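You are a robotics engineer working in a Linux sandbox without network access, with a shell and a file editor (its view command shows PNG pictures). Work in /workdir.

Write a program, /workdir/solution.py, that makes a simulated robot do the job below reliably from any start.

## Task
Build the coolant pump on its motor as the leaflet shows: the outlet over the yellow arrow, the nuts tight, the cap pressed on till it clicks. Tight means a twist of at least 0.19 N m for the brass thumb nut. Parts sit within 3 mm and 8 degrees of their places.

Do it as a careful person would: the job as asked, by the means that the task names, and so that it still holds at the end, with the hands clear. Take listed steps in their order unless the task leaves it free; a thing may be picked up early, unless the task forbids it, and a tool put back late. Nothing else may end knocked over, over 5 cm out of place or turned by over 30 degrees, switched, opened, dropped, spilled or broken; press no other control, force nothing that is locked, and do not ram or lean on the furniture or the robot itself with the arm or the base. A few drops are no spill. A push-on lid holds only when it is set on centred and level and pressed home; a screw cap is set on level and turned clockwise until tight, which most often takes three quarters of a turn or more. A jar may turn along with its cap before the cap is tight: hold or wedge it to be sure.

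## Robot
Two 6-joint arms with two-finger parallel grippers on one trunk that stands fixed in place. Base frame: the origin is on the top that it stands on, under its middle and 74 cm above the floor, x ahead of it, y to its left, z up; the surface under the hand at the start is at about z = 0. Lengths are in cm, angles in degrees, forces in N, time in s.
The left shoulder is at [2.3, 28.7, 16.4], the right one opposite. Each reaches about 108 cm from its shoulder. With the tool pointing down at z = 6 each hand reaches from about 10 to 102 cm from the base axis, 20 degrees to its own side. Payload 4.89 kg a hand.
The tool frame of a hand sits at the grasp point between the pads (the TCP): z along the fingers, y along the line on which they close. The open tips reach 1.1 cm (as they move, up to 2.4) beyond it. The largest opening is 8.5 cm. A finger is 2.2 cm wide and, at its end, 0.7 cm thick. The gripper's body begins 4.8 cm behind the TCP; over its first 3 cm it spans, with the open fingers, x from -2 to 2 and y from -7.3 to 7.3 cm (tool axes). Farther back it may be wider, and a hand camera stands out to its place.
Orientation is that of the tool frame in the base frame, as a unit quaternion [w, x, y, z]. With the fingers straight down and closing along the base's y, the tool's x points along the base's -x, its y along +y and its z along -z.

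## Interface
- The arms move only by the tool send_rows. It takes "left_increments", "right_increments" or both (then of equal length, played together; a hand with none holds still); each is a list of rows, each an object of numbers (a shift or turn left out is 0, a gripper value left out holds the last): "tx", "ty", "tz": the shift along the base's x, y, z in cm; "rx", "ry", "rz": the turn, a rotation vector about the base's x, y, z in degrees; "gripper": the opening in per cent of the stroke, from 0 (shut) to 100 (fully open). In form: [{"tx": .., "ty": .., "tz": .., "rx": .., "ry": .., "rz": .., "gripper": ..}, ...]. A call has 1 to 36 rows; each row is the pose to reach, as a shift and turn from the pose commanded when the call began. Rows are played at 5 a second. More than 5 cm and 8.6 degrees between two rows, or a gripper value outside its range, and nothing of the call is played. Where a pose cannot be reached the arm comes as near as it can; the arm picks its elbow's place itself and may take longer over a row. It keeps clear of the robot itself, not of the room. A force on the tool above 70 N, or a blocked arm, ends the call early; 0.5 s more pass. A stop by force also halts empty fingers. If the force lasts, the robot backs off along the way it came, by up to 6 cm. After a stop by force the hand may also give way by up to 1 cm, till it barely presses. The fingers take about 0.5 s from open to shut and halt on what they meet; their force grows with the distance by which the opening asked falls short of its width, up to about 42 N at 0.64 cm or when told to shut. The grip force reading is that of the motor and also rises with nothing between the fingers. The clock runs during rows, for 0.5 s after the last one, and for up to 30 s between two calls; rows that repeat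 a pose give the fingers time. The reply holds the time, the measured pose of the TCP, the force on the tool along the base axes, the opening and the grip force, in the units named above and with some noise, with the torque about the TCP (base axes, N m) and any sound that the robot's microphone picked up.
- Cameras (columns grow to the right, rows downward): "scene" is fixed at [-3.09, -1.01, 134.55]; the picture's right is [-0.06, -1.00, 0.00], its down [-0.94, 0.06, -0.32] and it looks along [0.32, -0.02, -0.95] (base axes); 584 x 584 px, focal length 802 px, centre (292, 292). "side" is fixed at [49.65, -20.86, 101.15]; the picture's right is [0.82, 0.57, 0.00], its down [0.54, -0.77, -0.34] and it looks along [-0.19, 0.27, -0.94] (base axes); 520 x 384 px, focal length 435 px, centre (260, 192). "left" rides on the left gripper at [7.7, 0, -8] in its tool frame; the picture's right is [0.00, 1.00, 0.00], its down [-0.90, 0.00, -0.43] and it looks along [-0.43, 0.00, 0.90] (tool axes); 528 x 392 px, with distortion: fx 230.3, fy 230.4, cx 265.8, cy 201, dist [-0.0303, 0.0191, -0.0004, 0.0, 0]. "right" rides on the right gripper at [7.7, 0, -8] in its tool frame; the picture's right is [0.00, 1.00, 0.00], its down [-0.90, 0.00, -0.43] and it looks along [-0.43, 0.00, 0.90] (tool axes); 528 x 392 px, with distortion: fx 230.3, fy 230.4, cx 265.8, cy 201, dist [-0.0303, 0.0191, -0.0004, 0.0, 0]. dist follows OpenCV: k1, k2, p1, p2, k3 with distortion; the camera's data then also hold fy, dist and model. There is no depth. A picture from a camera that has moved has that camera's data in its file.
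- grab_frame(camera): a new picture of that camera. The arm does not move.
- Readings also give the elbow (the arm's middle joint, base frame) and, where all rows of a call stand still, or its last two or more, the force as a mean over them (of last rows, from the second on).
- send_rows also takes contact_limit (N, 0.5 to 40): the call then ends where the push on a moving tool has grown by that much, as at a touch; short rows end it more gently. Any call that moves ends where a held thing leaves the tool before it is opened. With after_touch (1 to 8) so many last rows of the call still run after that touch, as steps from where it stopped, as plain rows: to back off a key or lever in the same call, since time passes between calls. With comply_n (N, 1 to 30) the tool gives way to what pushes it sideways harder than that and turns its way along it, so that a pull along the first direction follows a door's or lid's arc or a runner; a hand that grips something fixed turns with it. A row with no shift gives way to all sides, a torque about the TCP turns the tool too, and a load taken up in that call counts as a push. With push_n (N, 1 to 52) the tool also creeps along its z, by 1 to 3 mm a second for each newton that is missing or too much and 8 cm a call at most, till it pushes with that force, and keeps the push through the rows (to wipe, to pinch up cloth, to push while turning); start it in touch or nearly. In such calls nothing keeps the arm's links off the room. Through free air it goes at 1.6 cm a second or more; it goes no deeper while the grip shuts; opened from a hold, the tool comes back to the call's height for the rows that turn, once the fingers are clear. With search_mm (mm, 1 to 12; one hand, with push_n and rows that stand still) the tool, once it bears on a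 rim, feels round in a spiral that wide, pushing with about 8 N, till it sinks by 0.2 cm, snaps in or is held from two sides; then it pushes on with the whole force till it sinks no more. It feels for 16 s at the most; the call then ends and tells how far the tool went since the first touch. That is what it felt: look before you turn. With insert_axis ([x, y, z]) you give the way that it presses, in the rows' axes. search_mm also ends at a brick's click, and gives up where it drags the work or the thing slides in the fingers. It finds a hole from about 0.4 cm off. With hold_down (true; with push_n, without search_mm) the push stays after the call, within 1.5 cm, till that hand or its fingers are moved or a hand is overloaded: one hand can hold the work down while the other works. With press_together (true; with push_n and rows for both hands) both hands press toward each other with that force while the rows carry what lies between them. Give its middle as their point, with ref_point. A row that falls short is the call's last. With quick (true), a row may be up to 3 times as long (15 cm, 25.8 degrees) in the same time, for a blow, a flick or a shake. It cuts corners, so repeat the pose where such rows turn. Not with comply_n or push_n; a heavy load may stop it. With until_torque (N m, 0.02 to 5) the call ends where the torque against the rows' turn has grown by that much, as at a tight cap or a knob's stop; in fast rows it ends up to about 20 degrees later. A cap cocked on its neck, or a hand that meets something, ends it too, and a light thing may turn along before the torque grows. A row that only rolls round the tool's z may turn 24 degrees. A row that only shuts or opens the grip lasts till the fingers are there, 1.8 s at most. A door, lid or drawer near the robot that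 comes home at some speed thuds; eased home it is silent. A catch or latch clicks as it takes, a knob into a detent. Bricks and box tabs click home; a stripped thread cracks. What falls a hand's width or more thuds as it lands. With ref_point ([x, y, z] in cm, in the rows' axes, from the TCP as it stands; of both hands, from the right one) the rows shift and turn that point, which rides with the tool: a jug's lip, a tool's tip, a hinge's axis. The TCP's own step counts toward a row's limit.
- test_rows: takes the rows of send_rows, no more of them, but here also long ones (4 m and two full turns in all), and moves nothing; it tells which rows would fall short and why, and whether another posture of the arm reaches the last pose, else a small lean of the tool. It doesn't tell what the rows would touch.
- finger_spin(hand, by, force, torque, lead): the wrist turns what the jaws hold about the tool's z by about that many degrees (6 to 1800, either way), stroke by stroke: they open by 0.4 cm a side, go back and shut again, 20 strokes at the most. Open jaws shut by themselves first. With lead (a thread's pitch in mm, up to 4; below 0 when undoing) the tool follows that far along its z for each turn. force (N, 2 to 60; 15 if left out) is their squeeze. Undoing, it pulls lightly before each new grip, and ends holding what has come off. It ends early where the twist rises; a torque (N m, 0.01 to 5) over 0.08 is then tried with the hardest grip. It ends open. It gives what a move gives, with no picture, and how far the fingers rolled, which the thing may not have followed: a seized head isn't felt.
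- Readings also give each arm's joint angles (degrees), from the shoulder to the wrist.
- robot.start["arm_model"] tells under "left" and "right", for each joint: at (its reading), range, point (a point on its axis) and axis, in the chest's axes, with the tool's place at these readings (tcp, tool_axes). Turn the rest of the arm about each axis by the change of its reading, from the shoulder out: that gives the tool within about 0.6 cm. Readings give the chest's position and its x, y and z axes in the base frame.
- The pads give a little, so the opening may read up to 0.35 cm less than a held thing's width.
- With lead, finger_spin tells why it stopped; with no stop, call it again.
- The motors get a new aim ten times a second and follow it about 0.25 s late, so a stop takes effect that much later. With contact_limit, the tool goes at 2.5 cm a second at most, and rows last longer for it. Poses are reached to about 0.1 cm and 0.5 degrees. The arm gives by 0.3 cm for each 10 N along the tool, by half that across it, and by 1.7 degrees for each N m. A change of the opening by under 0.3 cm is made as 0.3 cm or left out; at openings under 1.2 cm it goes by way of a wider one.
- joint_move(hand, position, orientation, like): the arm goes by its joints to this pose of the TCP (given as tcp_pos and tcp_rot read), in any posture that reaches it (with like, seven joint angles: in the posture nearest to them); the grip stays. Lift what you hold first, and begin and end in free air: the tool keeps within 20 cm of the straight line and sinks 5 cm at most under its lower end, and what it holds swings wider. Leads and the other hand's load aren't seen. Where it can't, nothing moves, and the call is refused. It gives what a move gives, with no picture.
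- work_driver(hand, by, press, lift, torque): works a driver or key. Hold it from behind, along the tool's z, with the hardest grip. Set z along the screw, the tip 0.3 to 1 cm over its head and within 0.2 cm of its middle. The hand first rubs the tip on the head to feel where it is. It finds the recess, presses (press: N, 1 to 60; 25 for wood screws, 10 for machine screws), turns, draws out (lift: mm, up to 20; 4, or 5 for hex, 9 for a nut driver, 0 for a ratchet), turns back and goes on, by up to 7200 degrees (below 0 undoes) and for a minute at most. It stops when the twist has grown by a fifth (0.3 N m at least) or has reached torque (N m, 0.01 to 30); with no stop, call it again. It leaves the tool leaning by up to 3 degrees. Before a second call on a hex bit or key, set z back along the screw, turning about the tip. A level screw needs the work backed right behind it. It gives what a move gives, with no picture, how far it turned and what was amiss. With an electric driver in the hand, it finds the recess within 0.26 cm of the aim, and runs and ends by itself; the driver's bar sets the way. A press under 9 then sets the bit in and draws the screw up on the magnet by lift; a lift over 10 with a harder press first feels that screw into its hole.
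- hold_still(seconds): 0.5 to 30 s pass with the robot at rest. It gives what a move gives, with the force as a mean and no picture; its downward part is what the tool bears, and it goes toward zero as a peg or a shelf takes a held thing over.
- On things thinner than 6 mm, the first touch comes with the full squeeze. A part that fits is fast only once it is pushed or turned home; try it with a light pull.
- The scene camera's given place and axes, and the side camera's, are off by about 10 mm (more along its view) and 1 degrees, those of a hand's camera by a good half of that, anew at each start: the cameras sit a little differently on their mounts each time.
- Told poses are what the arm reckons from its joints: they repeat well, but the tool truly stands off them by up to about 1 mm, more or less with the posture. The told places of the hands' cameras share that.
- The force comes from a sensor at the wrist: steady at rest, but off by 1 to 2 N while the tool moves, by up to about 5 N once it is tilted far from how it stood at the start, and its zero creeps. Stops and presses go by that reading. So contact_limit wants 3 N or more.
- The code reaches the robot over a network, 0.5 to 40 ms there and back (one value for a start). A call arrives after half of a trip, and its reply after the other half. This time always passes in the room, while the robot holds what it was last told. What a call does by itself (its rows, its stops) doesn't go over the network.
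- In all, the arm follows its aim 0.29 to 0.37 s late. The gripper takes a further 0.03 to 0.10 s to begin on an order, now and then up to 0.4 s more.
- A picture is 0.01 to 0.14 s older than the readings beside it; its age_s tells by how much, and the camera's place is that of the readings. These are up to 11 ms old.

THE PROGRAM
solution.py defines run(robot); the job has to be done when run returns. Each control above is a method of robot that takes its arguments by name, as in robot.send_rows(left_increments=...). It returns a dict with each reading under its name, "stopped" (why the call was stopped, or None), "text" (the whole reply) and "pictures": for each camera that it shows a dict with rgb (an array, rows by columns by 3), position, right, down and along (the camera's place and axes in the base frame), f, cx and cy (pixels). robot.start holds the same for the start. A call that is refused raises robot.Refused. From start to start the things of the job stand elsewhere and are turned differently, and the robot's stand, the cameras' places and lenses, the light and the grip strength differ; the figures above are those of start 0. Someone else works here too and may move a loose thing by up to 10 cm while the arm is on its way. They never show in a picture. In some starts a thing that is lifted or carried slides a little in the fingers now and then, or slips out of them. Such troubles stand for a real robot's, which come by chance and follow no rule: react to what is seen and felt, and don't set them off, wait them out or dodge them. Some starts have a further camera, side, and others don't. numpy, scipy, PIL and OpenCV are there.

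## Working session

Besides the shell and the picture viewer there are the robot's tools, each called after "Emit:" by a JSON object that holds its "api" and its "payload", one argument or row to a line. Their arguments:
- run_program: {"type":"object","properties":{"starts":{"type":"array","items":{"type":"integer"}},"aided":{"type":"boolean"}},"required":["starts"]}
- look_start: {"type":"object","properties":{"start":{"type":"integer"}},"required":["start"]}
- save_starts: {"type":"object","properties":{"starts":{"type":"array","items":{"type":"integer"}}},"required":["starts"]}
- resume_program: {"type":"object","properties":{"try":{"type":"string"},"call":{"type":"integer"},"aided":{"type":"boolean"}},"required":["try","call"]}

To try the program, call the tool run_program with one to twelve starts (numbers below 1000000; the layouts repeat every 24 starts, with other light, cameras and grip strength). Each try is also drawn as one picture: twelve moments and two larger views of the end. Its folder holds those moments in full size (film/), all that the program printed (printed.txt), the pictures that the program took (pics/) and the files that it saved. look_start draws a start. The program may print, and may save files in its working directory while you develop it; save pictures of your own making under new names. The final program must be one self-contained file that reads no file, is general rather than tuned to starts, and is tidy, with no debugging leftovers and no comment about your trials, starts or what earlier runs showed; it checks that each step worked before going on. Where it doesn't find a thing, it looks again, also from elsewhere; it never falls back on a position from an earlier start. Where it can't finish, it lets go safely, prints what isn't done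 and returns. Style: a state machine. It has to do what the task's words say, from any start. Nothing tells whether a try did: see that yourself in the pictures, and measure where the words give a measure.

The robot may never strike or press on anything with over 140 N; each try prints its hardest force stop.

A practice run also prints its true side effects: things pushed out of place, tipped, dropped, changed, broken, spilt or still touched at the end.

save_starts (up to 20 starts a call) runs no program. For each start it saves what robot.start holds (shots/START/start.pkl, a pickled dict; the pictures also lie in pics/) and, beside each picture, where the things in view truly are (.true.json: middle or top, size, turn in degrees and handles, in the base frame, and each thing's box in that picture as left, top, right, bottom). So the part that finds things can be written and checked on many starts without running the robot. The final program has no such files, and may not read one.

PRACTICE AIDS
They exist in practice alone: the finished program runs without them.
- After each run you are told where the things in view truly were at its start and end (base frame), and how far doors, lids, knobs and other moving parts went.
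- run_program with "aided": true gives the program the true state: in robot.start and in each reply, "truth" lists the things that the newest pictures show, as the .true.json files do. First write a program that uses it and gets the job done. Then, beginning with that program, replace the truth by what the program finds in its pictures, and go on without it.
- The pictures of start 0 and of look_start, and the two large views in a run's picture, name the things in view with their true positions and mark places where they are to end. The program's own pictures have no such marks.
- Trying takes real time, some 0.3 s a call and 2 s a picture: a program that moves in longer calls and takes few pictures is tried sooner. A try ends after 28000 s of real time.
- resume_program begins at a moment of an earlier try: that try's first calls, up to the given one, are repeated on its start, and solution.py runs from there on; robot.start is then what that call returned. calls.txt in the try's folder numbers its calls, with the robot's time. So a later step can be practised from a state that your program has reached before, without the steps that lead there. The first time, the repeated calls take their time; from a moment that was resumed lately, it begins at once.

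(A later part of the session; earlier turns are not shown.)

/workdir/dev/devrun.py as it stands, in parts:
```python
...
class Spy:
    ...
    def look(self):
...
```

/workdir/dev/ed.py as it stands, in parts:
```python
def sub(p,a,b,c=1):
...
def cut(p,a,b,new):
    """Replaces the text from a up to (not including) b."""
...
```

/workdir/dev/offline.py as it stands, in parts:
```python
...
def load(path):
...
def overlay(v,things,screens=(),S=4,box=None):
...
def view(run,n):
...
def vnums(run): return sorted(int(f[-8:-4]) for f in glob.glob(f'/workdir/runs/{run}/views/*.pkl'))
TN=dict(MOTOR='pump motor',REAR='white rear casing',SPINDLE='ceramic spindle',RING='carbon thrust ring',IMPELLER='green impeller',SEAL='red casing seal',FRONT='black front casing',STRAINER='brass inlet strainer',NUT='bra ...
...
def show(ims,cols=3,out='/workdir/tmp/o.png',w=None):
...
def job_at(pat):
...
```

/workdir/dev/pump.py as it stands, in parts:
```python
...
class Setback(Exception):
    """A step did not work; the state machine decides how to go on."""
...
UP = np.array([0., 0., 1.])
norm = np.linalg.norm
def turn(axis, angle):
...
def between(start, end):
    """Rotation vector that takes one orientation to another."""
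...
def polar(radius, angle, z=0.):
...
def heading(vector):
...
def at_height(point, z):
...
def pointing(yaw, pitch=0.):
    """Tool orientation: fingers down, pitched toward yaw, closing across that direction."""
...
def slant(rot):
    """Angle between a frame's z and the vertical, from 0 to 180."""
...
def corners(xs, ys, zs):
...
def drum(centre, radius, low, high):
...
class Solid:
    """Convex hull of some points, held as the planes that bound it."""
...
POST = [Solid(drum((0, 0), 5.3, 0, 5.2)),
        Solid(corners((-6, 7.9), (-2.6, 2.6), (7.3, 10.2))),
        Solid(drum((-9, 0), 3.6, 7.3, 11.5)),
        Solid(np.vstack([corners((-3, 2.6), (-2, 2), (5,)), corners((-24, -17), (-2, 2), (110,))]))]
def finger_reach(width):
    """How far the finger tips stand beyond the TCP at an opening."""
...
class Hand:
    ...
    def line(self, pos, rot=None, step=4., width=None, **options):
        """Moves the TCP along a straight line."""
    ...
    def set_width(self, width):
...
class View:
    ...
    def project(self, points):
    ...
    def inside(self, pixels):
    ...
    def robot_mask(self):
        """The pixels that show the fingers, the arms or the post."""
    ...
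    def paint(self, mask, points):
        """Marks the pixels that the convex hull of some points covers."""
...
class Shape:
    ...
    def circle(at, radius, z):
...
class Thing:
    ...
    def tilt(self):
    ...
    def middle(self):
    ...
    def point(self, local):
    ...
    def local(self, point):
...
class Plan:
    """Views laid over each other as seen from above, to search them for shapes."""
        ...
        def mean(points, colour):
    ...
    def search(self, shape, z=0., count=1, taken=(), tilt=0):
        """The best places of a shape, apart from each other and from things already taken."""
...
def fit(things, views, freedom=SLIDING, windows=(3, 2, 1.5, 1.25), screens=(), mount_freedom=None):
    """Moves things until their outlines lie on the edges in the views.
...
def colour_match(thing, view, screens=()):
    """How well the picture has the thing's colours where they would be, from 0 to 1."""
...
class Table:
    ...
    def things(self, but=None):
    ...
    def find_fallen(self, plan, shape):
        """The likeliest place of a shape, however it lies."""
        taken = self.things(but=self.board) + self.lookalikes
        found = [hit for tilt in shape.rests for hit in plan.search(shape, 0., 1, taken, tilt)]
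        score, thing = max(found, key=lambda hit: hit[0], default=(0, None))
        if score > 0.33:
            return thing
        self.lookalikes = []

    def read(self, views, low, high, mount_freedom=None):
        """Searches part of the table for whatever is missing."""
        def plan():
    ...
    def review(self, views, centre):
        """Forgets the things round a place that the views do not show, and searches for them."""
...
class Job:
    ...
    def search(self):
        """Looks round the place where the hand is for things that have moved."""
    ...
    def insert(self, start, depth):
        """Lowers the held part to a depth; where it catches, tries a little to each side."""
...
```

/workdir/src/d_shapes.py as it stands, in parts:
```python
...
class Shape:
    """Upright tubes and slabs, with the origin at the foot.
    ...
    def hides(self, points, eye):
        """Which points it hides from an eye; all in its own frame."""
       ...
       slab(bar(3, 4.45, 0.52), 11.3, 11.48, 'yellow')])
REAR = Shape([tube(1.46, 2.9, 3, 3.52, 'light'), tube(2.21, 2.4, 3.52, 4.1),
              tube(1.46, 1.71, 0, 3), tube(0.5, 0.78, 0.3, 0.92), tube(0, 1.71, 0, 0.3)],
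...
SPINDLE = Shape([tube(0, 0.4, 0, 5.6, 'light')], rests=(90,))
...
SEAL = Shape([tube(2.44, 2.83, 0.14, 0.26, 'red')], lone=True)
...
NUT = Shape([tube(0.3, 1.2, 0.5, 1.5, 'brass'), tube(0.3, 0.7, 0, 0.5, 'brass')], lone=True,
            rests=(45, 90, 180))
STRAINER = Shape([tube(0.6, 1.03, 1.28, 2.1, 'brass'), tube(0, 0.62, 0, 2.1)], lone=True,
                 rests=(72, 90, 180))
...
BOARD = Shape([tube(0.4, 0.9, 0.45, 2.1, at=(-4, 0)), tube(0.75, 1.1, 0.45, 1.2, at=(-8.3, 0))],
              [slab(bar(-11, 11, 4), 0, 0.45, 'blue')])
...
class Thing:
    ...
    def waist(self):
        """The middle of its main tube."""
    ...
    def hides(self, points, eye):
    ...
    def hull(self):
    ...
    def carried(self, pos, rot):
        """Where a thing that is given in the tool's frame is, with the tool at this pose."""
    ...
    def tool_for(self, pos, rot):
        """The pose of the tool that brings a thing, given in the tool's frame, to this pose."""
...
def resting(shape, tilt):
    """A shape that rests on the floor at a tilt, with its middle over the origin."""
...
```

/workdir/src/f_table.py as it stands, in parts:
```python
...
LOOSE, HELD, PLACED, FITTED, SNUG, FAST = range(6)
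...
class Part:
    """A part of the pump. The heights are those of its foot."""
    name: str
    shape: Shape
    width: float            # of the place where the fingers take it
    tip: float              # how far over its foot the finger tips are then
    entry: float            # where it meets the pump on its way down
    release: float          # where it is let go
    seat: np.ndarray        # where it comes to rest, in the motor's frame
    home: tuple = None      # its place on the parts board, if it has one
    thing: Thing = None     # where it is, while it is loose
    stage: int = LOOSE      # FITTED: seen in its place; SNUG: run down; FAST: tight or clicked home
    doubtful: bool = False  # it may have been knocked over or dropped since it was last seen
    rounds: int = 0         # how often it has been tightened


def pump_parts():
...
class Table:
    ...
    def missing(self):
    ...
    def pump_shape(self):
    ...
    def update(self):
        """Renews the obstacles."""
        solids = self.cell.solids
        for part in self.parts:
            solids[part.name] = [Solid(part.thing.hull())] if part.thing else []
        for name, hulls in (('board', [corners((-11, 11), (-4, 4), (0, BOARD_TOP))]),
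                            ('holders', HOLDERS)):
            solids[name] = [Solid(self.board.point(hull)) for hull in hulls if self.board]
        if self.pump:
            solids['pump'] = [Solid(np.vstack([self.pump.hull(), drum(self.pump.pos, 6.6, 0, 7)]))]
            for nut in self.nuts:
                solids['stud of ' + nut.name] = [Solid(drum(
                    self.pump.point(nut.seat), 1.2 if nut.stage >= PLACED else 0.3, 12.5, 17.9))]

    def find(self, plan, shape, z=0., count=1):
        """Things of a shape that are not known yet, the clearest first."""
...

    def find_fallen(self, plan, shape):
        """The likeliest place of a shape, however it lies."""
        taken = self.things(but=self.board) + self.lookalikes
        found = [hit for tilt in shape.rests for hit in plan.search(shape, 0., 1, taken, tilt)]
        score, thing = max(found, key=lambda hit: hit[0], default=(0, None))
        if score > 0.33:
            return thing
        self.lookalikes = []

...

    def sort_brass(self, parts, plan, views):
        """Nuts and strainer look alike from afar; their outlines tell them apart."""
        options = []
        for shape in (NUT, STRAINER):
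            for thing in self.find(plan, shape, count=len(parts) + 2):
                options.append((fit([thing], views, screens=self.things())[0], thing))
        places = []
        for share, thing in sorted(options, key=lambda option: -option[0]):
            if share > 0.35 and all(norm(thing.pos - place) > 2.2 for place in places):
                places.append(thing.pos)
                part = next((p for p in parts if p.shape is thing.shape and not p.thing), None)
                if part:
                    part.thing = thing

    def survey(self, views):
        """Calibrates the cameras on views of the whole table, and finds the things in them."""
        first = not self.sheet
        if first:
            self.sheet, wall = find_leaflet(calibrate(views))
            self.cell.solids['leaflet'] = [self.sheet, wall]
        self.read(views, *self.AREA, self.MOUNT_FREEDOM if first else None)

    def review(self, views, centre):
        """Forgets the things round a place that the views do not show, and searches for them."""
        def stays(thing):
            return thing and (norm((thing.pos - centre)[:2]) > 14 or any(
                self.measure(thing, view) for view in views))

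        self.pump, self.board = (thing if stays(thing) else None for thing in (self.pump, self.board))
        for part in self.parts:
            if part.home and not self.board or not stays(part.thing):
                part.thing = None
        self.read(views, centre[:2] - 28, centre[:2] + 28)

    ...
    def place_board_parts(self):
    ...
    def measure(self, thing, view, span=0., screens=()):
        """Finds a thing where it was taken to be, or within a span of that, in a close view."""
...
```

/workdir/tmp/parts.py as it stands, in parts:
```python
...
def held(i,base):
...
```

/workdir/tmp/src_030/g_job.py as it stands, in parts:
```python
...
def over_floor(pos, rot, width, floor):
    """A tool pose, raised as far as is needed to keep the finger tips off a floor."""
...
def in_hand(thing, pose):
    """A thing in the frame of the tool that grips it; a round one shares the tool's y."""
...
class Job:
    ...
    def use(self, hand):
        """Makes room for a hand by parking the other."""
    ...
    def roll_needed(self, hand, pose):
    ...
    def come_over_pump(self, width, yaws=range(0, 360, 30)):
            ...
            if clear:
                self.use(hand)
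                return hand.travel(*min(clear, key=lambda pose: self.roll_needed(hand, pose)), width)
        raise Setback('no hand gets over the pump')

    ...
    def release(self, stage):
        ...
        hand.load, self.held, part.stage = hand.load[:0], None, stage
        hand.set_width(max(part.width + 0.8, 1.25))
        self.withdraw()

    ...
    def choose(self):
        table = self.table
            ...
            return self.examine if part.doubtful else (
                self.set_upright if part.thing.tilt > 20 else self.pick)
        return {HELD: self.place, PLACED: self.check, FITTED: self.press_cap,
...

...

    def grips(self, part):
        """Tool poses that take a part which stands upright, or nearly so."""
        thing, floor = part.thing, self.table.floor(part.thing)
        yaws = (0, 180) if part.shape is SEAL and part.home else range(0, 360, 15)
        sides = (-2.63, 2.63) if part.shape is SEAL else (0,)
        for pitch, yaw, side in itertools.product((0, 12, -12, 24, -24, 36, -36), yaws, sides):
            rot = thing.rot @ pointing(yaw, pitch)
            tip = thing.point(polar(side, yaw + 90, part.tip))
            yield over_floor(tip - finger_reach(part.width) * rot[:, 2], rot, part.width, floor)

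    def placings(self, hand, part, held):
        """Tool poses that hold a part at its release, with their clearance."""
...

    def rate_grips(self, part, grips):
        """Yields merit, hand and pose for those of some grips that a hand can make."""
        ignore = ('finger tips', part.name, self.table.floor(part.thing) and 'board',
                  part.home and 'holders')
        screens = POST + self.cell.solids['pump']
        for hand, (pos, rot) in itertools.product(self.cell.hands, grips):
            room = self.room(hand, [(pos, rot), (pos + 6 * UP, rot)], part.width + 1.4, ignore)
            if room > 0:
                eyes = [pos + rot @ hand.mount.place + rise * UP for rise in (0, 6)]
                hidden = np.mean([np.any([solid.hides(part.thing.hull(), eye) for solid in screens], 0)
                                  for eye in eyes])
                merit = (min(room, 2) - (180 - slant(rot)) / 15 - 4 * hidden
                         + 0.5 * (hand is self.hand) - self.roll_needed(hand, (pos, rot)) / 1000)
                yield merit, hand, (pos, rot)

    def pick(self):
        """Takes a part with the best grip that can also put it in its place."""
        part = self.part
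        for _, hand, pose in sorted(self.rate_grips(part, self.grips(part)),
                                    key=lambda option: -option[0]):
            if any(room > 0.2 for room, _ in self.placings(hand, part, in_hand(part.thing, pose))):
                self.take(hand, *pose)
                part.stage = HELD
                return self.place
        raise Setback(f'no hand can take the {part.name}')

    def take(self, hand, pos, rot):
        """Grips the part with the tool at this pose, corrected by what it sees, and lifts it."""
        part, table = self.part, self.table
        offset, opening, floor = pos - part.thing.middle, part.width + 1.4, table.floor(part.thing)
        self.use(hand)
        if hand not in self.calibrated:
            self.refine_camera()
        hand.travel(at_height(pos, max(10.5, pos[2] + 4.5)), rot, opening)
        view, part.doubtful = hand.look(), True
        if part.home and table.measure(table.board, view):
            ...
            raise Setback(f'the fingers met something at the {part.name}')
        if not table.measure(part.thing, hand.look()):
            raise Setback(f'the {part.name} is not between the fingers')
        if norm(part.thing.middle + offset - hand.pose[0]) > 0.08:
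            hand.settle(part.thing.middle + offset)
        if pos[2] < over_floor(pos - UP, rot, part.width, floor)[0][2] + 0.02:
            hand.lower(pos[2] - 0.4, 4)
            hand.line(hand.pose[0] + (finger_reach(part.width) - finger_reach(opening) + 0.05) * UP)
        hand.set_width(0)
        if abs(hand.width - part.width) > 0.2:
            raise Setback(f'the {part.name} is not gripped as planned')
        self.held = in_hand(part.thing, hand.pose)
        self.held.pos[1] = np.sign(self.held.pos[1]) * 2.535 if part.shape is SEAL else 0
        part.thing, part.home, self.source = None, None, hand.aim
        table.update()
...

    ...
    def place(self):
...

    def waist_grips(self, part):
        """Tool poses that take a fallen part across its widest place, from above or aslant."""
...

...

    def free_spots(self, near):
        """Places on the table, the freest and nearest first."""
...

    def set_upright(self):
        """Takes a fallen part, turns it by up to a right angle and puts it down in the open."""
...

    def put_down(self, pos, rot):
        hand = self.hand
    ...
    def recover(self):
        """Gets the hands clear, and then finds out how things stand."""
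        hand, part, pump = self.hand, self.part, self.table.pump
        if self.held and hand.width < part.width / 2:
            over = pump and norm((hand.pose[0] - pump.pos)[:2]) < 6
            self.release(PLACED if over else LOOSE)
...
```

```bash
cd /workdir && cat > tmp/fall.py <<'E'
"""Re-runs the search after each drop offline."""
import sys,re,os; sys.path.insert(0,'/workdir/dev')
from offline import *
import pump as P, devrun
def cases(pat):
    for d in sorted(glob.glob(f'/workdir/runs/{pat}')):
        run=os.path.basename(d); L=open(d+'/log.txt').read().splitlines(); vn=vnums(run)
        for i,l in enumerate(L):
            if 'RES dropped' in l or ('SETBACK' in l and 'left the tool' in l):
                st=[(int(x.split()[0]),x.split()[3]) for x in L[i:] if ' STATE ' in x][:4]
                k=[j for j,s in enumerate(st) if s[1]=='search'][0]
                c=st[k][0]; ns=[m for m in vn if c<m<=st[k+1][0]][:4]
                if len(ns): yield run,c,ns
if __name__=='__main__':
    no,parts=int(sys.argv[1][0]),int(sys.argv[1][2])
    for i,(run,c,ns) in enumerate(cases(sys.argv[2] if len(sys.argv)>2 else '030_*')):
        if i%parts!=no: continue
        job=job_at(f'{run}/ck/{c:04d}_search'); part=job.part; V=[view(run,m) for m in ns]; centre=at_height(job.hand.aim[0],28)
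        name=devrun.TN[devrun.SN[id(part.shape)]]; T=V[-1].truth; T=T['things'] if isinstance(T,dict) else T
        known=[p.thing.middle for p in job.table.parts if p.thing and p.shape is part.shape]
        c_=[t for t in T if t['name']==name and all(norm(np.array(t['centre'])-k)>1.2 for k in known)]
        t0=time.time(); job.table.review(V,centre); th=part.thing; t=c_[-1] if c_ else None
        ok=th and t and norm((th.middle-t['centre'])[:2])<2.5
        print('ok ' if ok else 'BAD',run[9:],ns[-1],part.name[-8:],f'c{centre[0]:.0f},{centre[1]:.0f}',t and f"T{t['centre'][0]:.0f},{t['centre'][1]:.0f},{t['centre'][2]:.0f}/{t['tilt']}",'|',getattr(job.table,'dbg',''),flush=True)
E
cat > tmp/e.py <<'E'
exec(open('/workdir/dev/ed.py').read())
sub('src/f_table.py',"""        score, thing = max(found, key=lambda hit: hit[0], default=(0, None))
""","""        found = [hit for tilt in shape.rests for hit in plan.search(shape, 0., 3, taken, tilt)]
        o = []
        for sc, t in sorted(found, key=lambda h: -h[0])[:4]:
            u = replace(t); q, = fit([u], plan.views, screens=self.things())
            o.append(f'{t.middle[0]:.0f},{t.middle[1]:.0f}/{t.tilt:.0f} {sc:.2f} q{q:.2f} c{np.mean([colour_match(u, v, self.things()) for v in plan.views]):.1f};')
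        self.dbg = ' '.join(o).replace('0.', '.')
        score, thing = max(found, key=lambda hit: hit[0], default=(0, None))
""")
E
python3 tmp/e.py && sh dev/build.sh && cat > tmp/both2.sh <<'E'
cd /workdir; (python3 tmp/fall.py 0/2 "$@" > tmp/i0.txt 2>&1 & python3 tmp/fall.py 1/2 "$@" > tmp/i1.txt 2>&1; wait); cat tmp/i0.txt tmp/i1.txt | sort -k1,1 -k4,4 > tmp/f.txt
E
time sh tmp/both2.sh; cut -c1-3 tmp/f.txt | uniq -c; grep -v "^ok" tmp/f.txt
```

```text
     13 BAD
     30 ok 
BAD 17 513 cap c46,-20 T46,-16,6/0 | 51,-15/180 .94 q.44 c1.0; 51,-14/0 .93 q.46 c1.0; 51,-15/86 .67 q.37 c1.0;
BAD 2 215 cap c22,-23 T20,-24,6/0 | 17,-30/180 .89 q.50 c.9; 17,-31/0 .89 q.42 c.9; 17,-30/86 .62 q.34 c.9;
BAD 2 321 cap c19,-30 T35,-52,1/86 | 35,-51/180 .30 q.27 c.2; 35,-51/86 .29 q.16 c.3; 35,-51/0 .28 q.22 c.3; 35,-53/86 .05 q.46 c.2;
BAD 5 218 cap c31,-23 T31,-18,6/0 | 28,-31/180 .93 q.74 c1.0; 28,-31/0 .92 q.54 c1.0; 28,-31/86 .68 q.29 c1.0;
BAD 9 319 cap c37,1 T52,-4,1/86 | 52,-4/86 .07 q.60 c1.0; 52,-4/180 .06 q.30 c.8; 52,-4/0 .05 q.20 c.8; 51,-2/86 .03 q.10 c.3;
BAD 5 351 mb nut 1 c37,2 T42,1,1/0 | 43,-8/45 .74 q.42 c.9; 43,-8/0 .66 q.51 c1.0; 43,-8/180 .65 q.34 c1.0; 43,-7/90 .58 q.54 c1.0;
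BAD 7 303 mb nut 1 c31,-7 T29,-2,6/0 | 29,-10/180 .74 q.60 c1.0; 29,-9/45 .70 q.49 c1.0; 29,-10/0 .69 q.59 c1.0; 30,-10/90 .57 q.30 c1.0;
BAD 19 570 r casing c51,26 T52,27,7/0 | 62,20/180 .83 q.61 c1.0; 62,20/0 .69 q.17 c1.0; 43,27/68 .63 q.14 c.9; 44,18/68 .62 q.16 c1.0;
BAD 12 189 strainer c30,4 T28,13,1/180 | 44,-16/72 .66 q.29 c.8; 49,-17/72 .61 q.28 c.8; 43,-16/90 .59 q.23 c.6; 49,-17/90 .56 q.34 c.6;
BAD 5 560 strainer c46,26 T53,25,1/0 | 47,28/180 .58 q.64 c.9; 47,28/72 .51 q.32 c.5; 47,28/0 .51 q.58 c.8; 47,28/90 .47 q.38 c.9;
BAD 7 424 strainer c26,18 T29,17,1/0 | 29,-9/72 .61 q.28 c.6; 24,21/180 .59 q.56 c.9; 29,-9/90 .58 q.29 c.6; 24,20/90 .56 q.43 c.9;
BAD 2 402 ust ring c35,26 T36,28,1/180 | 25,44/90 .74 q.21 c.5; 36,28/0 .73 q.49 c1.0; 23,11/90 .64 q.18 c.6; 22,48/0 .64 q.09 c.2;
BAD 2 555 ust ring c39,27 T39,27,5/180 | 66,32/0 .89 q.67 c.8; 26,45/90 .72 q.23 c.7; 24,11/90 .71 q.17 c.6; 13,10/90 .62 q.26 c.5;
real	1m11.444s
user	2m18.607s
sys	0m0.415s
```

```bash
cd /workdir && cat > tmp/t1.py <<'E'
import sys; sys.path.insert(0,'/workdir/tmp')
from fall import *
ims=[]
for run,c,ns in cases('030_*'):
    if (run,ns[-1]) in (('030_start9',319),('030_start12',189)):
        job=job_at(f'{run}/ck/{c:04d}_search'); print(run,[(p.name[-5:],p.thing.pos[:2].round(0).tolist()) for p in job.table.parts if p.thing], job.table.pump.pos)
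        for m in ns[:4:2] if '12' in run else ns[::2]:
            v=view(run,m); im=bgr(v).copy(); mask=np.zeros(im.shape[:2],np.uint8); v.paint(mask,job.table.sheet.points); im[mask>0]=(im[mask>0]*[1,.8,.6]).astype(np.uint8); ims.append(im)
show(ims,2)
E
python3 tmp/t1.py
```

```text
030_start12 [('asing', [12.0, -15.0]), ('indle', [12.0, 12.0]), (' ring', [31.0, 30.0]), ('eller', [17.0, -26.0]), (' ring', [14.0, 8.0]), ('seal', [20.0, 5.0]), ('asing', [28.0, -42.0]), ('nut 1', [50.0, -19.0]), ('nut 2', [45.0, -17.0]), ('nut 3', [44.0, -43.0]), ('cap', [36.0, -0.0])] [ 30.77 -10.87   0.  ]
030_start9 [('asing', [14.0, 22.0]), ('indle', [37.0, 41.0]), (' ring', [40.0, 38.0]), ('eller', [24.0, 52.0]), (' ring', [40.0, 44.0]), ('seal', [35.0, 32.0]), ('asing', [17.0, -2.0]), ('nut 1', [48.0, 9.0]), ('nut 2', [45.0, 13.0]), ('nut 3', [18.0, -14.0]), ('ainer', [43.0, 43.0])] [33.46 20.32  0.  ]
```

View /workdir/tmp/o.png

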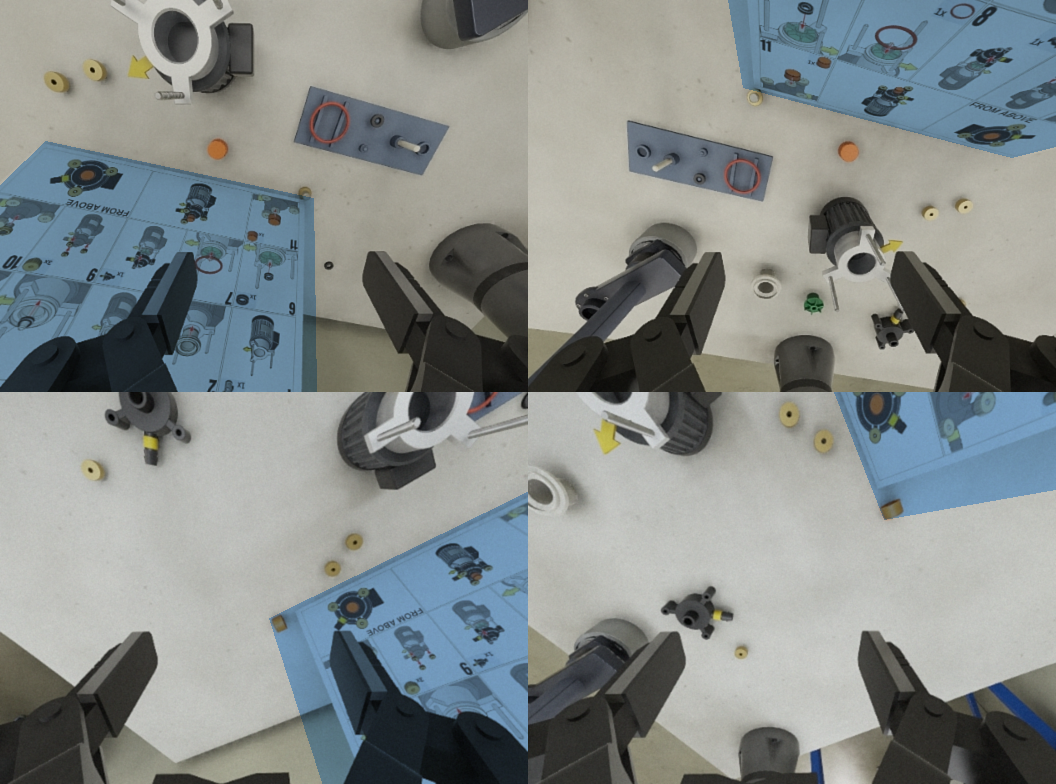

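```bash
cd /workdir && grep -h "out of reach\|blocked" runs/030_*/log.txt runs/029_*/log.txt | sed 's/.*g [0-9.]* //' | cut -c1-260 | sed 's/row [0-9]*/row N/g' | sort | uniq -c | sort -rn | head -8; cat > tmp/t1.py <<'E'
import sys; sys.path.insert(0,'/workdir/tmp')
from fall import *
ims=[]
run='030_start12'; job=job_at(f'{run}/ck/0171_place'); pump=job.table.pump
B=eval(sys.argv[1]); cand=[]
for m in vnums(run):
    v=view(run,m); p=v.project(pump.point(np.array([-5,0,4.]))); d=norm(v.eye-pump.pos); l=pump.local(v.eye)
    if v.inside(p) and d<42 and l[0]<4 and norm(l[:2])>12 and not v.robot_mask[int(p[1]),int(p[0])] and 30<p[1]<340: cand.append((heading(l)%360,m,v))
cand.sort(key=lambda c:c[0]); 
for h,m,v in [cand[int(i)] for i in np.linspace(0,len(cand)-1,6)]:
    S=3; im=cv2.resize(bgr(v),None,fx=S,fy=S,interpolation=cv2.INTER_CUBIC); im=np.uint8(255*(im/255.)**0.6)
    c=corners(*B); px=np.int32((v.project(pump.point(c))+.5)*S)
    for i in range(8):
        for j in range(i):
            if (c[i]!=c[j]).sum()==1: cv2.line(im,tuple(px[i]),tuple(px[j]),(0,255,0),1)
    for z in (0,8.8):
        for q in np.int32((v.project(pump.point(np.array([polar(4.3,a,z) for a in range(0,360,10)])))+.5)*S): cv2.circle(im,tuple(q),1,(0,0,255),-1)
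    x,y=np.int32(v.project(pump.point(np.array([-2,0,5.])))*S)+300; im=cv2.copyMakeBorder(im,300,300,300,300,0); ims.append(im[y-190:y+190,x-190:x+190])
show(ims,3)
E
python3 tmp/t1.py "((-6.4,-4),(-2.4,2.4),(2,7))"
```

```text
      2  right hand out of reach, approached as far as the arm can: row N (row N: the arm would meet the robot's body; short by 0.6 cm and 0.0 degrees)
      2  right hand out of reach, approached as far as the arm can: row N (row N: the arm would meet the robot's body; short by 0.4 cm and 0.0 degrees)
      1 stopped in row N (left hand): the arm was blocked (arm near 
      1  right hand out of reach, approached as far as the arm can: row N (row N: the arm would meet the robot's body; short by 0.5 cm and 0.0 degrees)
      1  437  415.1 SETBACK stopped in row N (left hand): the arm was blocked (arm near the other arm); the commanded pose is now the measured one | true 1.40 25.90 z[-2.1, 6.8] yaw 49 tilt 68Traceback (most recent call last):
  File "/workdir/tmp/t1.py", line 4, in <module>
    run='030_start12'; job=job_at(f'{run}/ck/0171_place'); pump=job.table.pump
                           ~~~~~~^^^^^^^^^^^^^^^^^^^^^^^^
  File "/workdir/dev/offline.py", line 60, in job_at
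    fn=sorted(glob.glob(f'/workdir/runs/{pat}*.pkl'))[0]; u=devrun.Un(open(fn,'rb')); u.robot=None
       ~~~~~~~~~~~~~~~~~~~~~~~~~~~~~~~~~~~~~~~~~~~~~~^^^
IndexError: list index out of range
```

View /workdir/tmp/o.png

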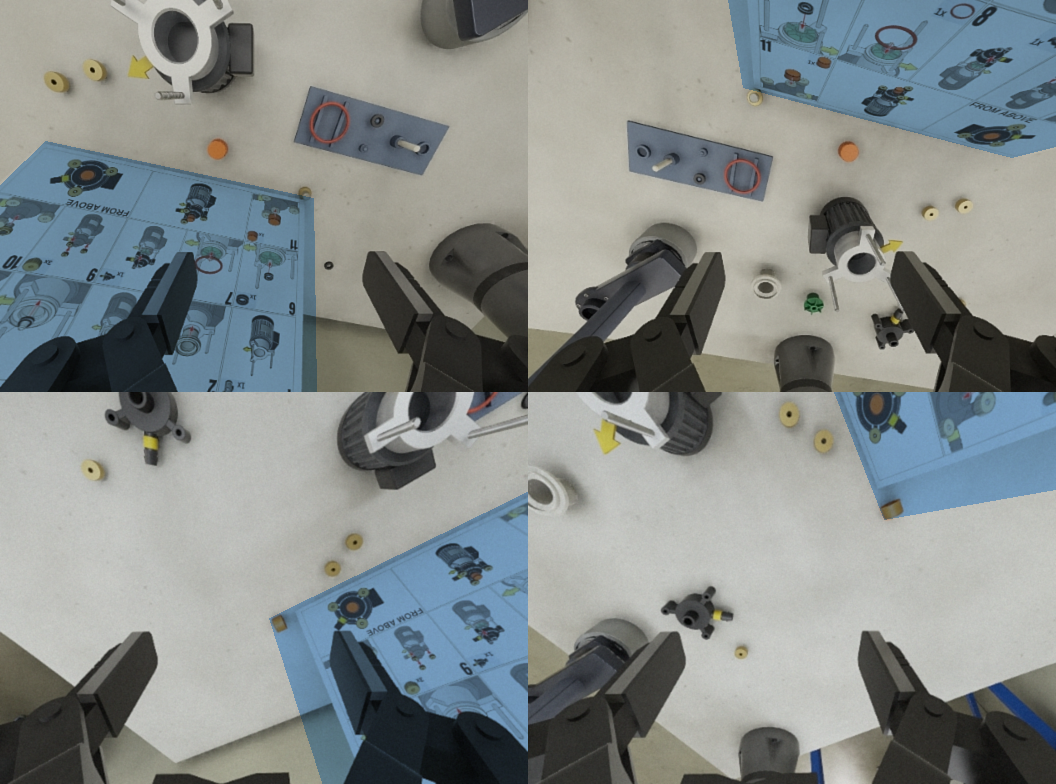

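```bash
cd /workdir && sed -i "s#ck/0171_place#ck/0[1-9]*_examine#" tmp/t1.py && python3 tmp/t1.py "((-6.4,-4),(-2.4,2.4),(2,7))" && echo done
```

```text
done
```

View /workdir/tmp/o.png

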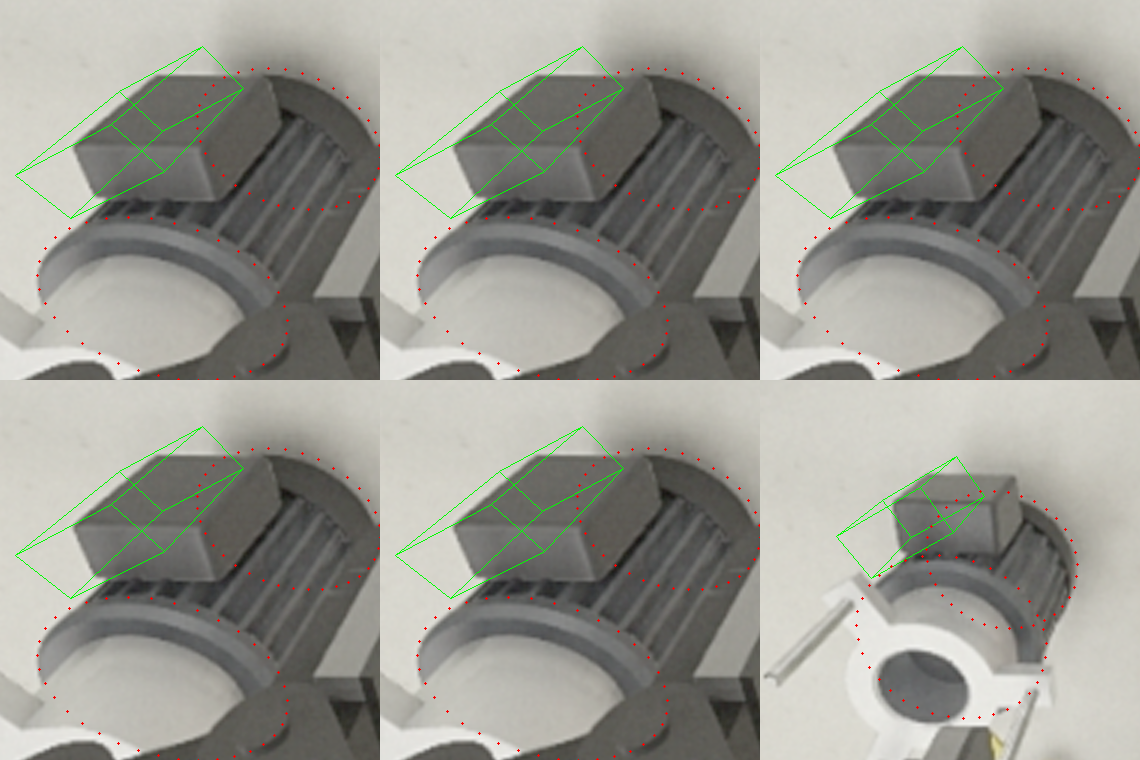

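```bash
cd /workdir && sed -i "s#c=corners(\*B); px=np.int32((v.project(pump.point(c))+.5)\*S)#c=corners(*B); px=np.int32((v.project(pump.point(c@turn('z',-30).T))+.5)*S)#; s#for h,m,v in \[.*#for h,m,v in [cand[0],cand[-1],cand[-2]]:#" tmp/t1.py && python3 tmp/t1.py "((-5.9,-3.8),(-2.1,2.1),(2.6,7))" && echo done
```

```text
done
```

View /workdir/tmp/o.png

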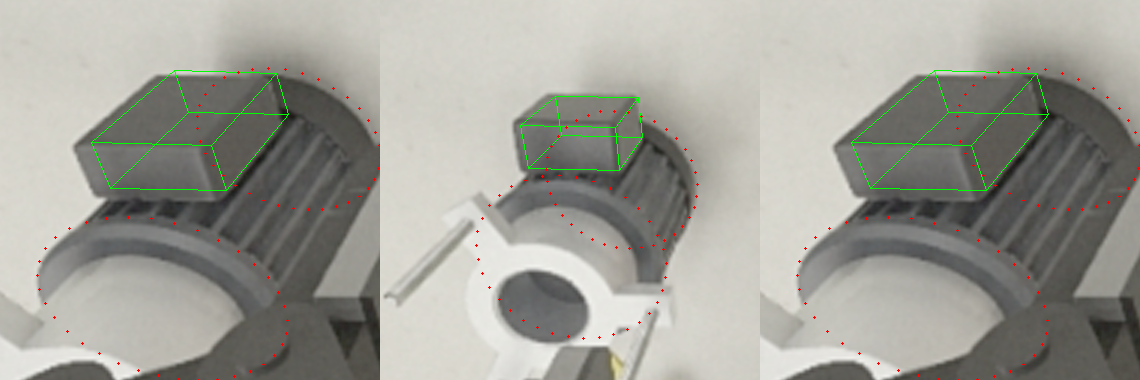

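```bash
cd /workdir && cat > tmp/t1.py <<'E'
import sys; sys.path.insert(0,'/workdir/tmp')
from fall import *
ims=[]
for run,c,ns in (('030_start12',341,(344,347)),('030_start12',376,(379,382))):
    job=job_at(f'{run}/ck/{c:04d}_set_upright')
    for m in ns:
        v=view(run,m); t=replace(job.part.thing); u=replace(t)
        q=fit([t],[v],windows=(4,2.5,1.5,1.25)); r=fit([u],[v],TUMBLING,windows=(4,2.5,1.5,1.25)); print(m,np.round(q+r,2),u.tilt.round(),(u.middle-t.middle).round(2),colour_match(t,v).round(2))
        ims.append(overlay(v,[t],S=5))
show(ims,4,w=280)
E
python3 tmp/t1.py
```

```text
344 [0.45 0.58] 69.0 [ 0.03  0.01 -0.13] 1.0
347 [0.34 0.34] 73.0 [-0.09 -0.01  0.1 ] 0.53
379 [0.84 0.86] 72.0 [-0.11 -0.01 -0.25] 1.0
382 [0.69 0.7 ] 72.0 [-0.02 -0.   -0.02] 1.0
```

View /workdir/tmp/o.png

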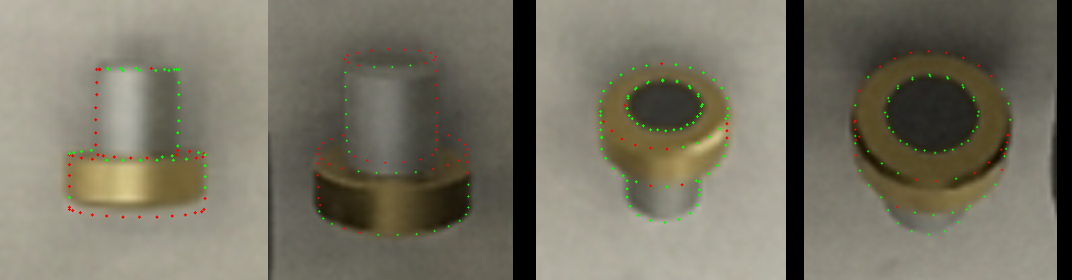

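```bash
cd /workdir && cat > tmp/e.py <<'E'
exec(open('/workdir/dev/ed.py').read())
F,G='src/f_table.py','src/g_job.py'
# ---- the motor's obstacles
sub('src/d_shapes.py',"REAR = Shape(","""TERMINAL_BOX = corners((3.6, 6.15), (-2.3, 2.3), (2.4, 7.4)) @ turn('z', 150).T
REAR = Shape(""")
sub(F,"""            solids['pump'] = [Solid(np.vstack([self.pump.hull(), drum(self.pump.pos, 6.6, 0, 7)]))]
""","""            hull = self.pump.hull()
            solids['pump'] = [Solid(points) for points in (
                hull[hull[:, 2] < 9], hull[hull[:, 2] > 8], self.pump.point(TERMINAL_BOX))]
""")
# ---- searching for fallen parts
cut(F,"    def find_fallen(","    def sort_brass(",'''    def find_fallen(self, plan, shape, least):
        """The likeliest place of a shape, however it lies, if it is likely enough."""
        taken = self.things(but=self.board) + self.lookalikes
        found = [(score * fit([thing], plan.views, screens=self.things())[0], thing)
                 for tilt in shape.rests for score, thing in plan.search(shape, 0., 4, taken, tilt)]
        self.dbg = ' '.join(f'{t.middle[0]:.0f},{t.middle[1]:.0f}/{t.tilt:.0f}:{s:.2f}' for s, t in sorted(found, key=lambda h: -h[0])[:5])
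        merit, thing = max(found, key=lambda hit: hit[0], default=(0, None))
        return thing if merit > least else None

    def read(self, views, low, high, least, mount_freedom=None):
        """Searches part of the table for whatever is missing."""
        def plan(*screens):
            return Plan(views, low, high, 0.25, [*screens] + ([self.pump.hull()] if self.pump else []))

        known = self.things()
        if not self.pump:
            self.pump = next(iter(self.find(plan(self.sheet.points), self.pump_shape())), None)
        layout, wanted = plan(self.sheet.points), self.wanted()
        if not self.board:
            self.board = next(iter(self.find(layout, BOARD)), None)
            wanted = [part for part in wanted if not part.home]
        brass = [part for part in wanted if part.shape in (NUT, STRAINER) and not part.doubtful]
        for part in sorted(wanted, key=lambda part: -part.shape.radius):
            if part not in brass and not part.doubtful:
                part.thing = next(iter(self.find(layout, part.shape)), None)
        found = [thing for thing in self.things() if thing not in known]
        if found:
            fit(found, views, screens=self.things(), mount_freedom=mount_freedom)
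        if brass:
            self.sort_brass(brass, plan(self.sheet.points), views)
        layout = plan()
        for part in wanted:
            if part.doubtful:
                part.thing = self.find_fallen(layout, part.shape, least)
            if part.thing:
                part.home = None
        self.place_board_parts()

''')
sub(F,"""        self.read(views, *self.AREA, self.MOUNT_FREEDOM if first else None)
""","""        self.read(views, *self.AREA, 0.08, self.MOUNT_FREEDOM if first else None)
        if self.missing():
            self.lookalikes = []
""")
sub(F,"centre[:2] - 28, centre[:2] + 28)","centre[:2] - 28, centre[:2] + 28, 0.19)")
sub(F,"""    rounds: int = 0         # how often it has been tightened
""","""    rounds: int = 0         # how often it has been tightened
    tried: list = field(default_factory=list)       # hand and tool pose of each grip so far
""")
# ---- grips
cut(G,"    def grips(self, part):","    def placings(",'''    def grips(self, part):
        """Widths and tool poses that take a part which stands upright, or nearly so."""
        thing, floor = part.thing, self.table.floor(part.thing)
        yaws = (0, 180) if part.shape is SEAL and part.home else range(0, 360, 15)
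        sides = (-2.63, 2.63) if part.shape is SEAL else (0,)
        for pitch, yaw, side in itertools.product(range(-48, 49, 12), yaws, sides):
            rot = thing.rot @ pointing(yaw, pitch)
            pos = thing.point(polar(side, yaw + 90, part.tip)) - finger_reach(part.width) * rot[:, 2]
            yield part.width, over_floor(pos, rot, part.width, floor)

''')
cut(G,"    def rate_grips(","        self.use(hand)\n        if hand not in self.calibrated",'''    def rate_grips(self, part, grips):
        """Merit, hand, width and pose for those of some grips that a hand can make."""
        ignore = ('finger tips', part.name, self.table.floor(part.thing) and 'board',
                  part.home and 'holders')
        screens, options = POST + self.cell.solids['pump'], []
        for hand, (width, (pos, rot)) in itertools.product(self.cell.hands, grips):
            room = self.room(hand, [(pos, rot), (pos + 6 * UP, rot)], width + 1.4, ignore)
            if room > -0.5:
                eyes = [pos + rot @ hand.mount.place + rise * UP for rise in (0, 6)]
                hidden = np.mean([np.any([solid.hides(part.thing.hull(), eye) for solid in screens], 0)
                                  for eye in eyes])
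                repeats = sum(who is hand and norm(where - pos) < 3 and norm(between(how, rot)) < 30
                              for who, where, how in part.tried)
                merit = (min(room, 2) - 15 * (room < 0) - (180 - slant(rot)) / 15 - 4 * hidden
                         - 6 * repeats + 0.5 * (hand is self.hand)
                         - self.roll_needed(hand, (pos, rot)) / 1000)
                options.append((merit, hand, width, (pos, rot)))
        return sorted(options, key=lambda option: -option[0])

    def pick(self):
        """Takes a part with the best grip that can also put it in its place."""
        part = self.part
        for _, hand, width, pose in self.rate_grips(part, self.grips(part)):
            if any(room > 0.2 for room, _ in self.placings(hand, part, in_hand(part.thing, pose))):
                self.take(hand, width, *pose)
                part.stage = HELD
                return self.place
        return self.set_out

    def take(self, hand, width, pos, rot):
        """Grips the part with the tool at this pose, corrected by what it sees, and lifts it."""
        part, table = self.part, self.table
        offset, opening, floor = pos - part.thing.middle, width + 1.4, table.floor(part.thing)
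        part.tried.append((hand, pos, rot))
''')
sub(G,"""        if not table.measure(part.thing, hand.look()):
""","""        if not table.measure(part.thing, hand.look()) and part.thing.tilt < 20:
""")
sub(G,"over_floor(pos - UP, rot, part.width, floor)[0][2] + 0.02","over_floor(pos - UP, rot, width, floor)[0][2] + 0.02")
sub(G,"(finger_reach(part.width) - finger_reach(opening) + 0.05)","(finger_reach(width) - finger_reach(opening) + 0.05)")
sub(G,"""        if abs(hand.width - part.width) > 0.2:
            raise Setback(f'the {part.name} is not gripped""","""        if abs(hand.width - width) > 0.2:
            raise Setback(f'the {part.name} is not gripped""")
sub(G,"""        self.held.pos[1] = np.sign(self.held.pos[1]) * 2.535 if part.shape is SEAL else 0
""","""        aside = self.held.waist[1]
        self.held.pos[1] += np.sign(aside) * 2.535 * (part.shape is SEAL) - aside
""")
sub(G,"hand.set_width(max(part.width + 0.8, 1.25))","hand.set_width(max(hand.width + 0.8, 1.3))")
sub(G,"""        if self.held and hand.width < part.width / 2:
            over = pump and norm((hand.pose[0] - pump.pos)[:2]) < 6""","""        if self.held and hand.width < 0.25:
            over = pump and norm((hand.pose[0] - pump.pos)[:2]) < 6""")
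sub(G,"        hand, part, pump = self.hand, self.part, self.table.pump\n        if self.held and hand.width","        hand, part, pump = self.hand, self.part, self.table.pump\n        if self.held and hand.width")
sub(G,"self.set_upright if part.thing.tilt > 20","self.set_out if part.thing.tilt > 20")
cut(G,"    def waist_grips(","    def free_spots(",'''    def fallen_grips(self, part):
        """Widths and tool poses that take a fallen part across its waist, or by its ends."""
        thing, floor, height = part.thing, self.table.floor(part.thing), part.shape.height
        yaws = range(0, 360, 15) if thing.tilt > 173 else [heading(-thing.rot[:, 2])]
        holds = [(part.width, thing.waist + shift * thing.rot[:, 2], yaw) for yaw in yaws
                 for shift in ((0, 1.7, -1.7) if part.shape is SPINDLE else (0,))]
        if abs(thing.tilt - 90) < 25:
            holds.append((height, thing.middle, yaws[0] + 90))
        for (width, point, yaw), pitch, flip in itertools.product(
                holds, (45, 35, 22, 0, -22, -45), (0, 180)):
            rot = pointing(yaw, pitch) @ turn('z', flip)
            pos = point - (finger_reach(width) - 0.2 - 0.07 * width) * rot[:, 2]
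            if pitch:
                lack = over_floor(pos, rot, width, floor)[0][2] - pos[2]
                pos = pos + np.clip(lack / rot[2, 0], -0.85, 0.85) * rot[:, 0]
            yield width, over_floor(pos, rot, width, floor)

    def setting(self, thing, width, pose):
        """The least tilt at which a part so gripped can be put on the table.

        With it comes the pose of the tool that puts the part over the origin.
        """
        for tilt in (0, 90, -90):
            rest = resting(thing.shape, tilt)
            pos, rot = in_hand(thing, pose).tool_for(rest.pos, rest.rot)
            if abs(tilt) < thing.tilt - 20 and slant(rot) > 123:
                return abs(tilt), over_floor(pos, rot, width, 0)
        return thing.tilt, (pose[0] - at_height(thing.middle, self.table.floor(thing)), pose[1])

''')
cut(G,"    def set_upright(","    def put_down(",'''    def set_out(self):
        """Moves a fallen or hemmed-in part into the open, turned toward upright if it can be."""
        part, thing = self.part, self.part.thing

        def worth(option):
            merit, _, width, pose = option
            tilt, (_, rot) = self.setting(thing, width, pose)
            return (merit - tilt / 8 - max(160 - slant(rot), 0) / 10 + pose[1][2, 0] / 2
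                    - 2 * (width != part.width))

        options = self.rate_grips(part, self.grips(part) if thing.tilt < 20 else self.fallen_grips(part))
        if not options:
            raise Setback(f'no hand can take the {part.name}')
        _, hand, width, pose = max(options, key=worth)
        self.take(hand, width, *pose)
        tilt, (pos, rot) = self.setting(self.held.carried(*self.source), width, self.source)
        load, hand.load = hand.load, hand.load[:0]

        def room(pos, rot):
            """Clearance for putting the part down, and for the grip that will stand it up."""
            poses, down = [(pos, rot), (pos + 6 * UP, rot)], self.held.carried(pos, rot)
            if 20 < tilt < 173:
                poses.append((down.middle + 2 * UP, pointing(heading(-down.rot[:, 2]), 45)))
            return min(0.8, self.room(hand, poses, width + 1.4, ('finger tips',)))

        pose = max(((spot + turn('z', yaw) @ pos, turn('z', yaw) @ rot)
                    for spot in self.free_spots(pose[0])[:60:4] for yaw in range(0, 360, 30)),
                   key=lambda pose: room(*pose))
        hand.load = load
        return self.put_down(*pose)

''')
sub('dev/devrun.py','set_upright','set_out')
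sub('dev/exp2.py','set_upright','set_out')
E
python3 tmp/e.py && sh dev/build.sh && sh tmp/both2.sh; cut -c1-3 tmp/f.txt | uniq -c; grep -v "^ok" tmp/f.txt; grep "^ok" tmp/f.txt | cut -d'|' -f2 | awk '{print $1}' | cut -d: -f2 | sort | head -12 | tr '\n' ' '
```

```text
     16 BAD
     27 ok 
BAD 17 513 cap c46,-20 T46,-16,6/0 | 51,-14/0:0.43 51,-14/180:0.41 51,-15/86:0.25 58,-2/180:0.19 58,-2/0:0.18
BAD 2 215 cap c22,-23 T20,-24,6/0 | 17,-30/180:0.44 17,-31/0:0.37 18,-30/86:0.21
BAD 2 321 cap c19,-30 T35,-52,1/86 | 35,-51/180:0.08 35,-52/0:0.06 35,-51/86:0.05 35,-52/86:0.02
BAD 5 218 cap c31,-23 T31,-18,6/0 | 28,-31/180:0.69 28,-31/0:0.50 28,-31/86:0.19 55,-15/86:0.06 57,-15/180:0.06
BAD 5 351 mb nut 1 c37,2 T42,1,1/0 | 43,-8/0:0.33 43,-7/90:0.32 43,-8/45:0.31 43,-8/180:0.22 54,-18/90:0.21
BAD 7 303 mb nut 1 c31,-7 T29,-2,6/0 | 29,-10/180:0.44 29,-10/0:0.41 29,-9/45:0.35 30,-10/90:0.17 57,-12/90:0.15
BAD 19 570 r casing c51,26 T52,27,7/0 | 62,20/180:0.50 62,20/0:0.12 44,18/68:0.10 43,27/68:0.09 63,19/68:0.08
BAD 17 86 seal c20,4 T19,2,2/0 | 33,14/0:0.03 43,19/0:0.02 44,12/0:0.01 19,2/0:0.00
BAD 19 389 seal c35,12 T38,12,2/0 | 58,5/0:0.02 60,0/0:0.01 52,-14/0:0.01 38,12/0:0.00
BAD 7 126 seal c18,1 T14,3,2/0 | 39,9/0:0.02 10,-0/0:0.00 33,-11/0:0.00 14,3/0:0.00
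BAD 7 90 seal c16,5 T15,3,2/0 | 40,8/0:0.02 43,4/0:0.01 32,-10/0:0.00 14,3/0:0.00
BAD 9 536 seal c32,32 T34,32,2/0 | 34,37/0:0.08 56,7/0:0.04 56,39/0:0.03 35,32/0:0.00
BAD 17 237 spindle c11,8 T17,13,0/90 | 21,-1/90:0.51 17,13/90:0.27 31,12/90:0.26 22,5/90:0.22 32,-2/0:0.08
BAD 5 560 strainer c46,26 T53,25,1/0 | 47,28/180:0.37 47,28/0:0.29 55,12/90:0.24 47,28/90:0.18 55,16/90:0.18
BAD 7 424 strainer c26,18 T29,17,1/0 | 24,21/180:0.33 40,5/90:0.31 24,20/90:0.24 36,9/90:0.22 24,21/0:0.22
BAD 2 555 ust ring c39,27 T39,27,5/180 | 66,32/0:0.60 52,25/90:0.22 52,23/90:0.19 26,45/90:0.16 54,9/0:0.14
0.31 0.34 0.36 0.36 0.37 0.37 0.42 0.43 0.44 0.44 0.45 0.45 
```

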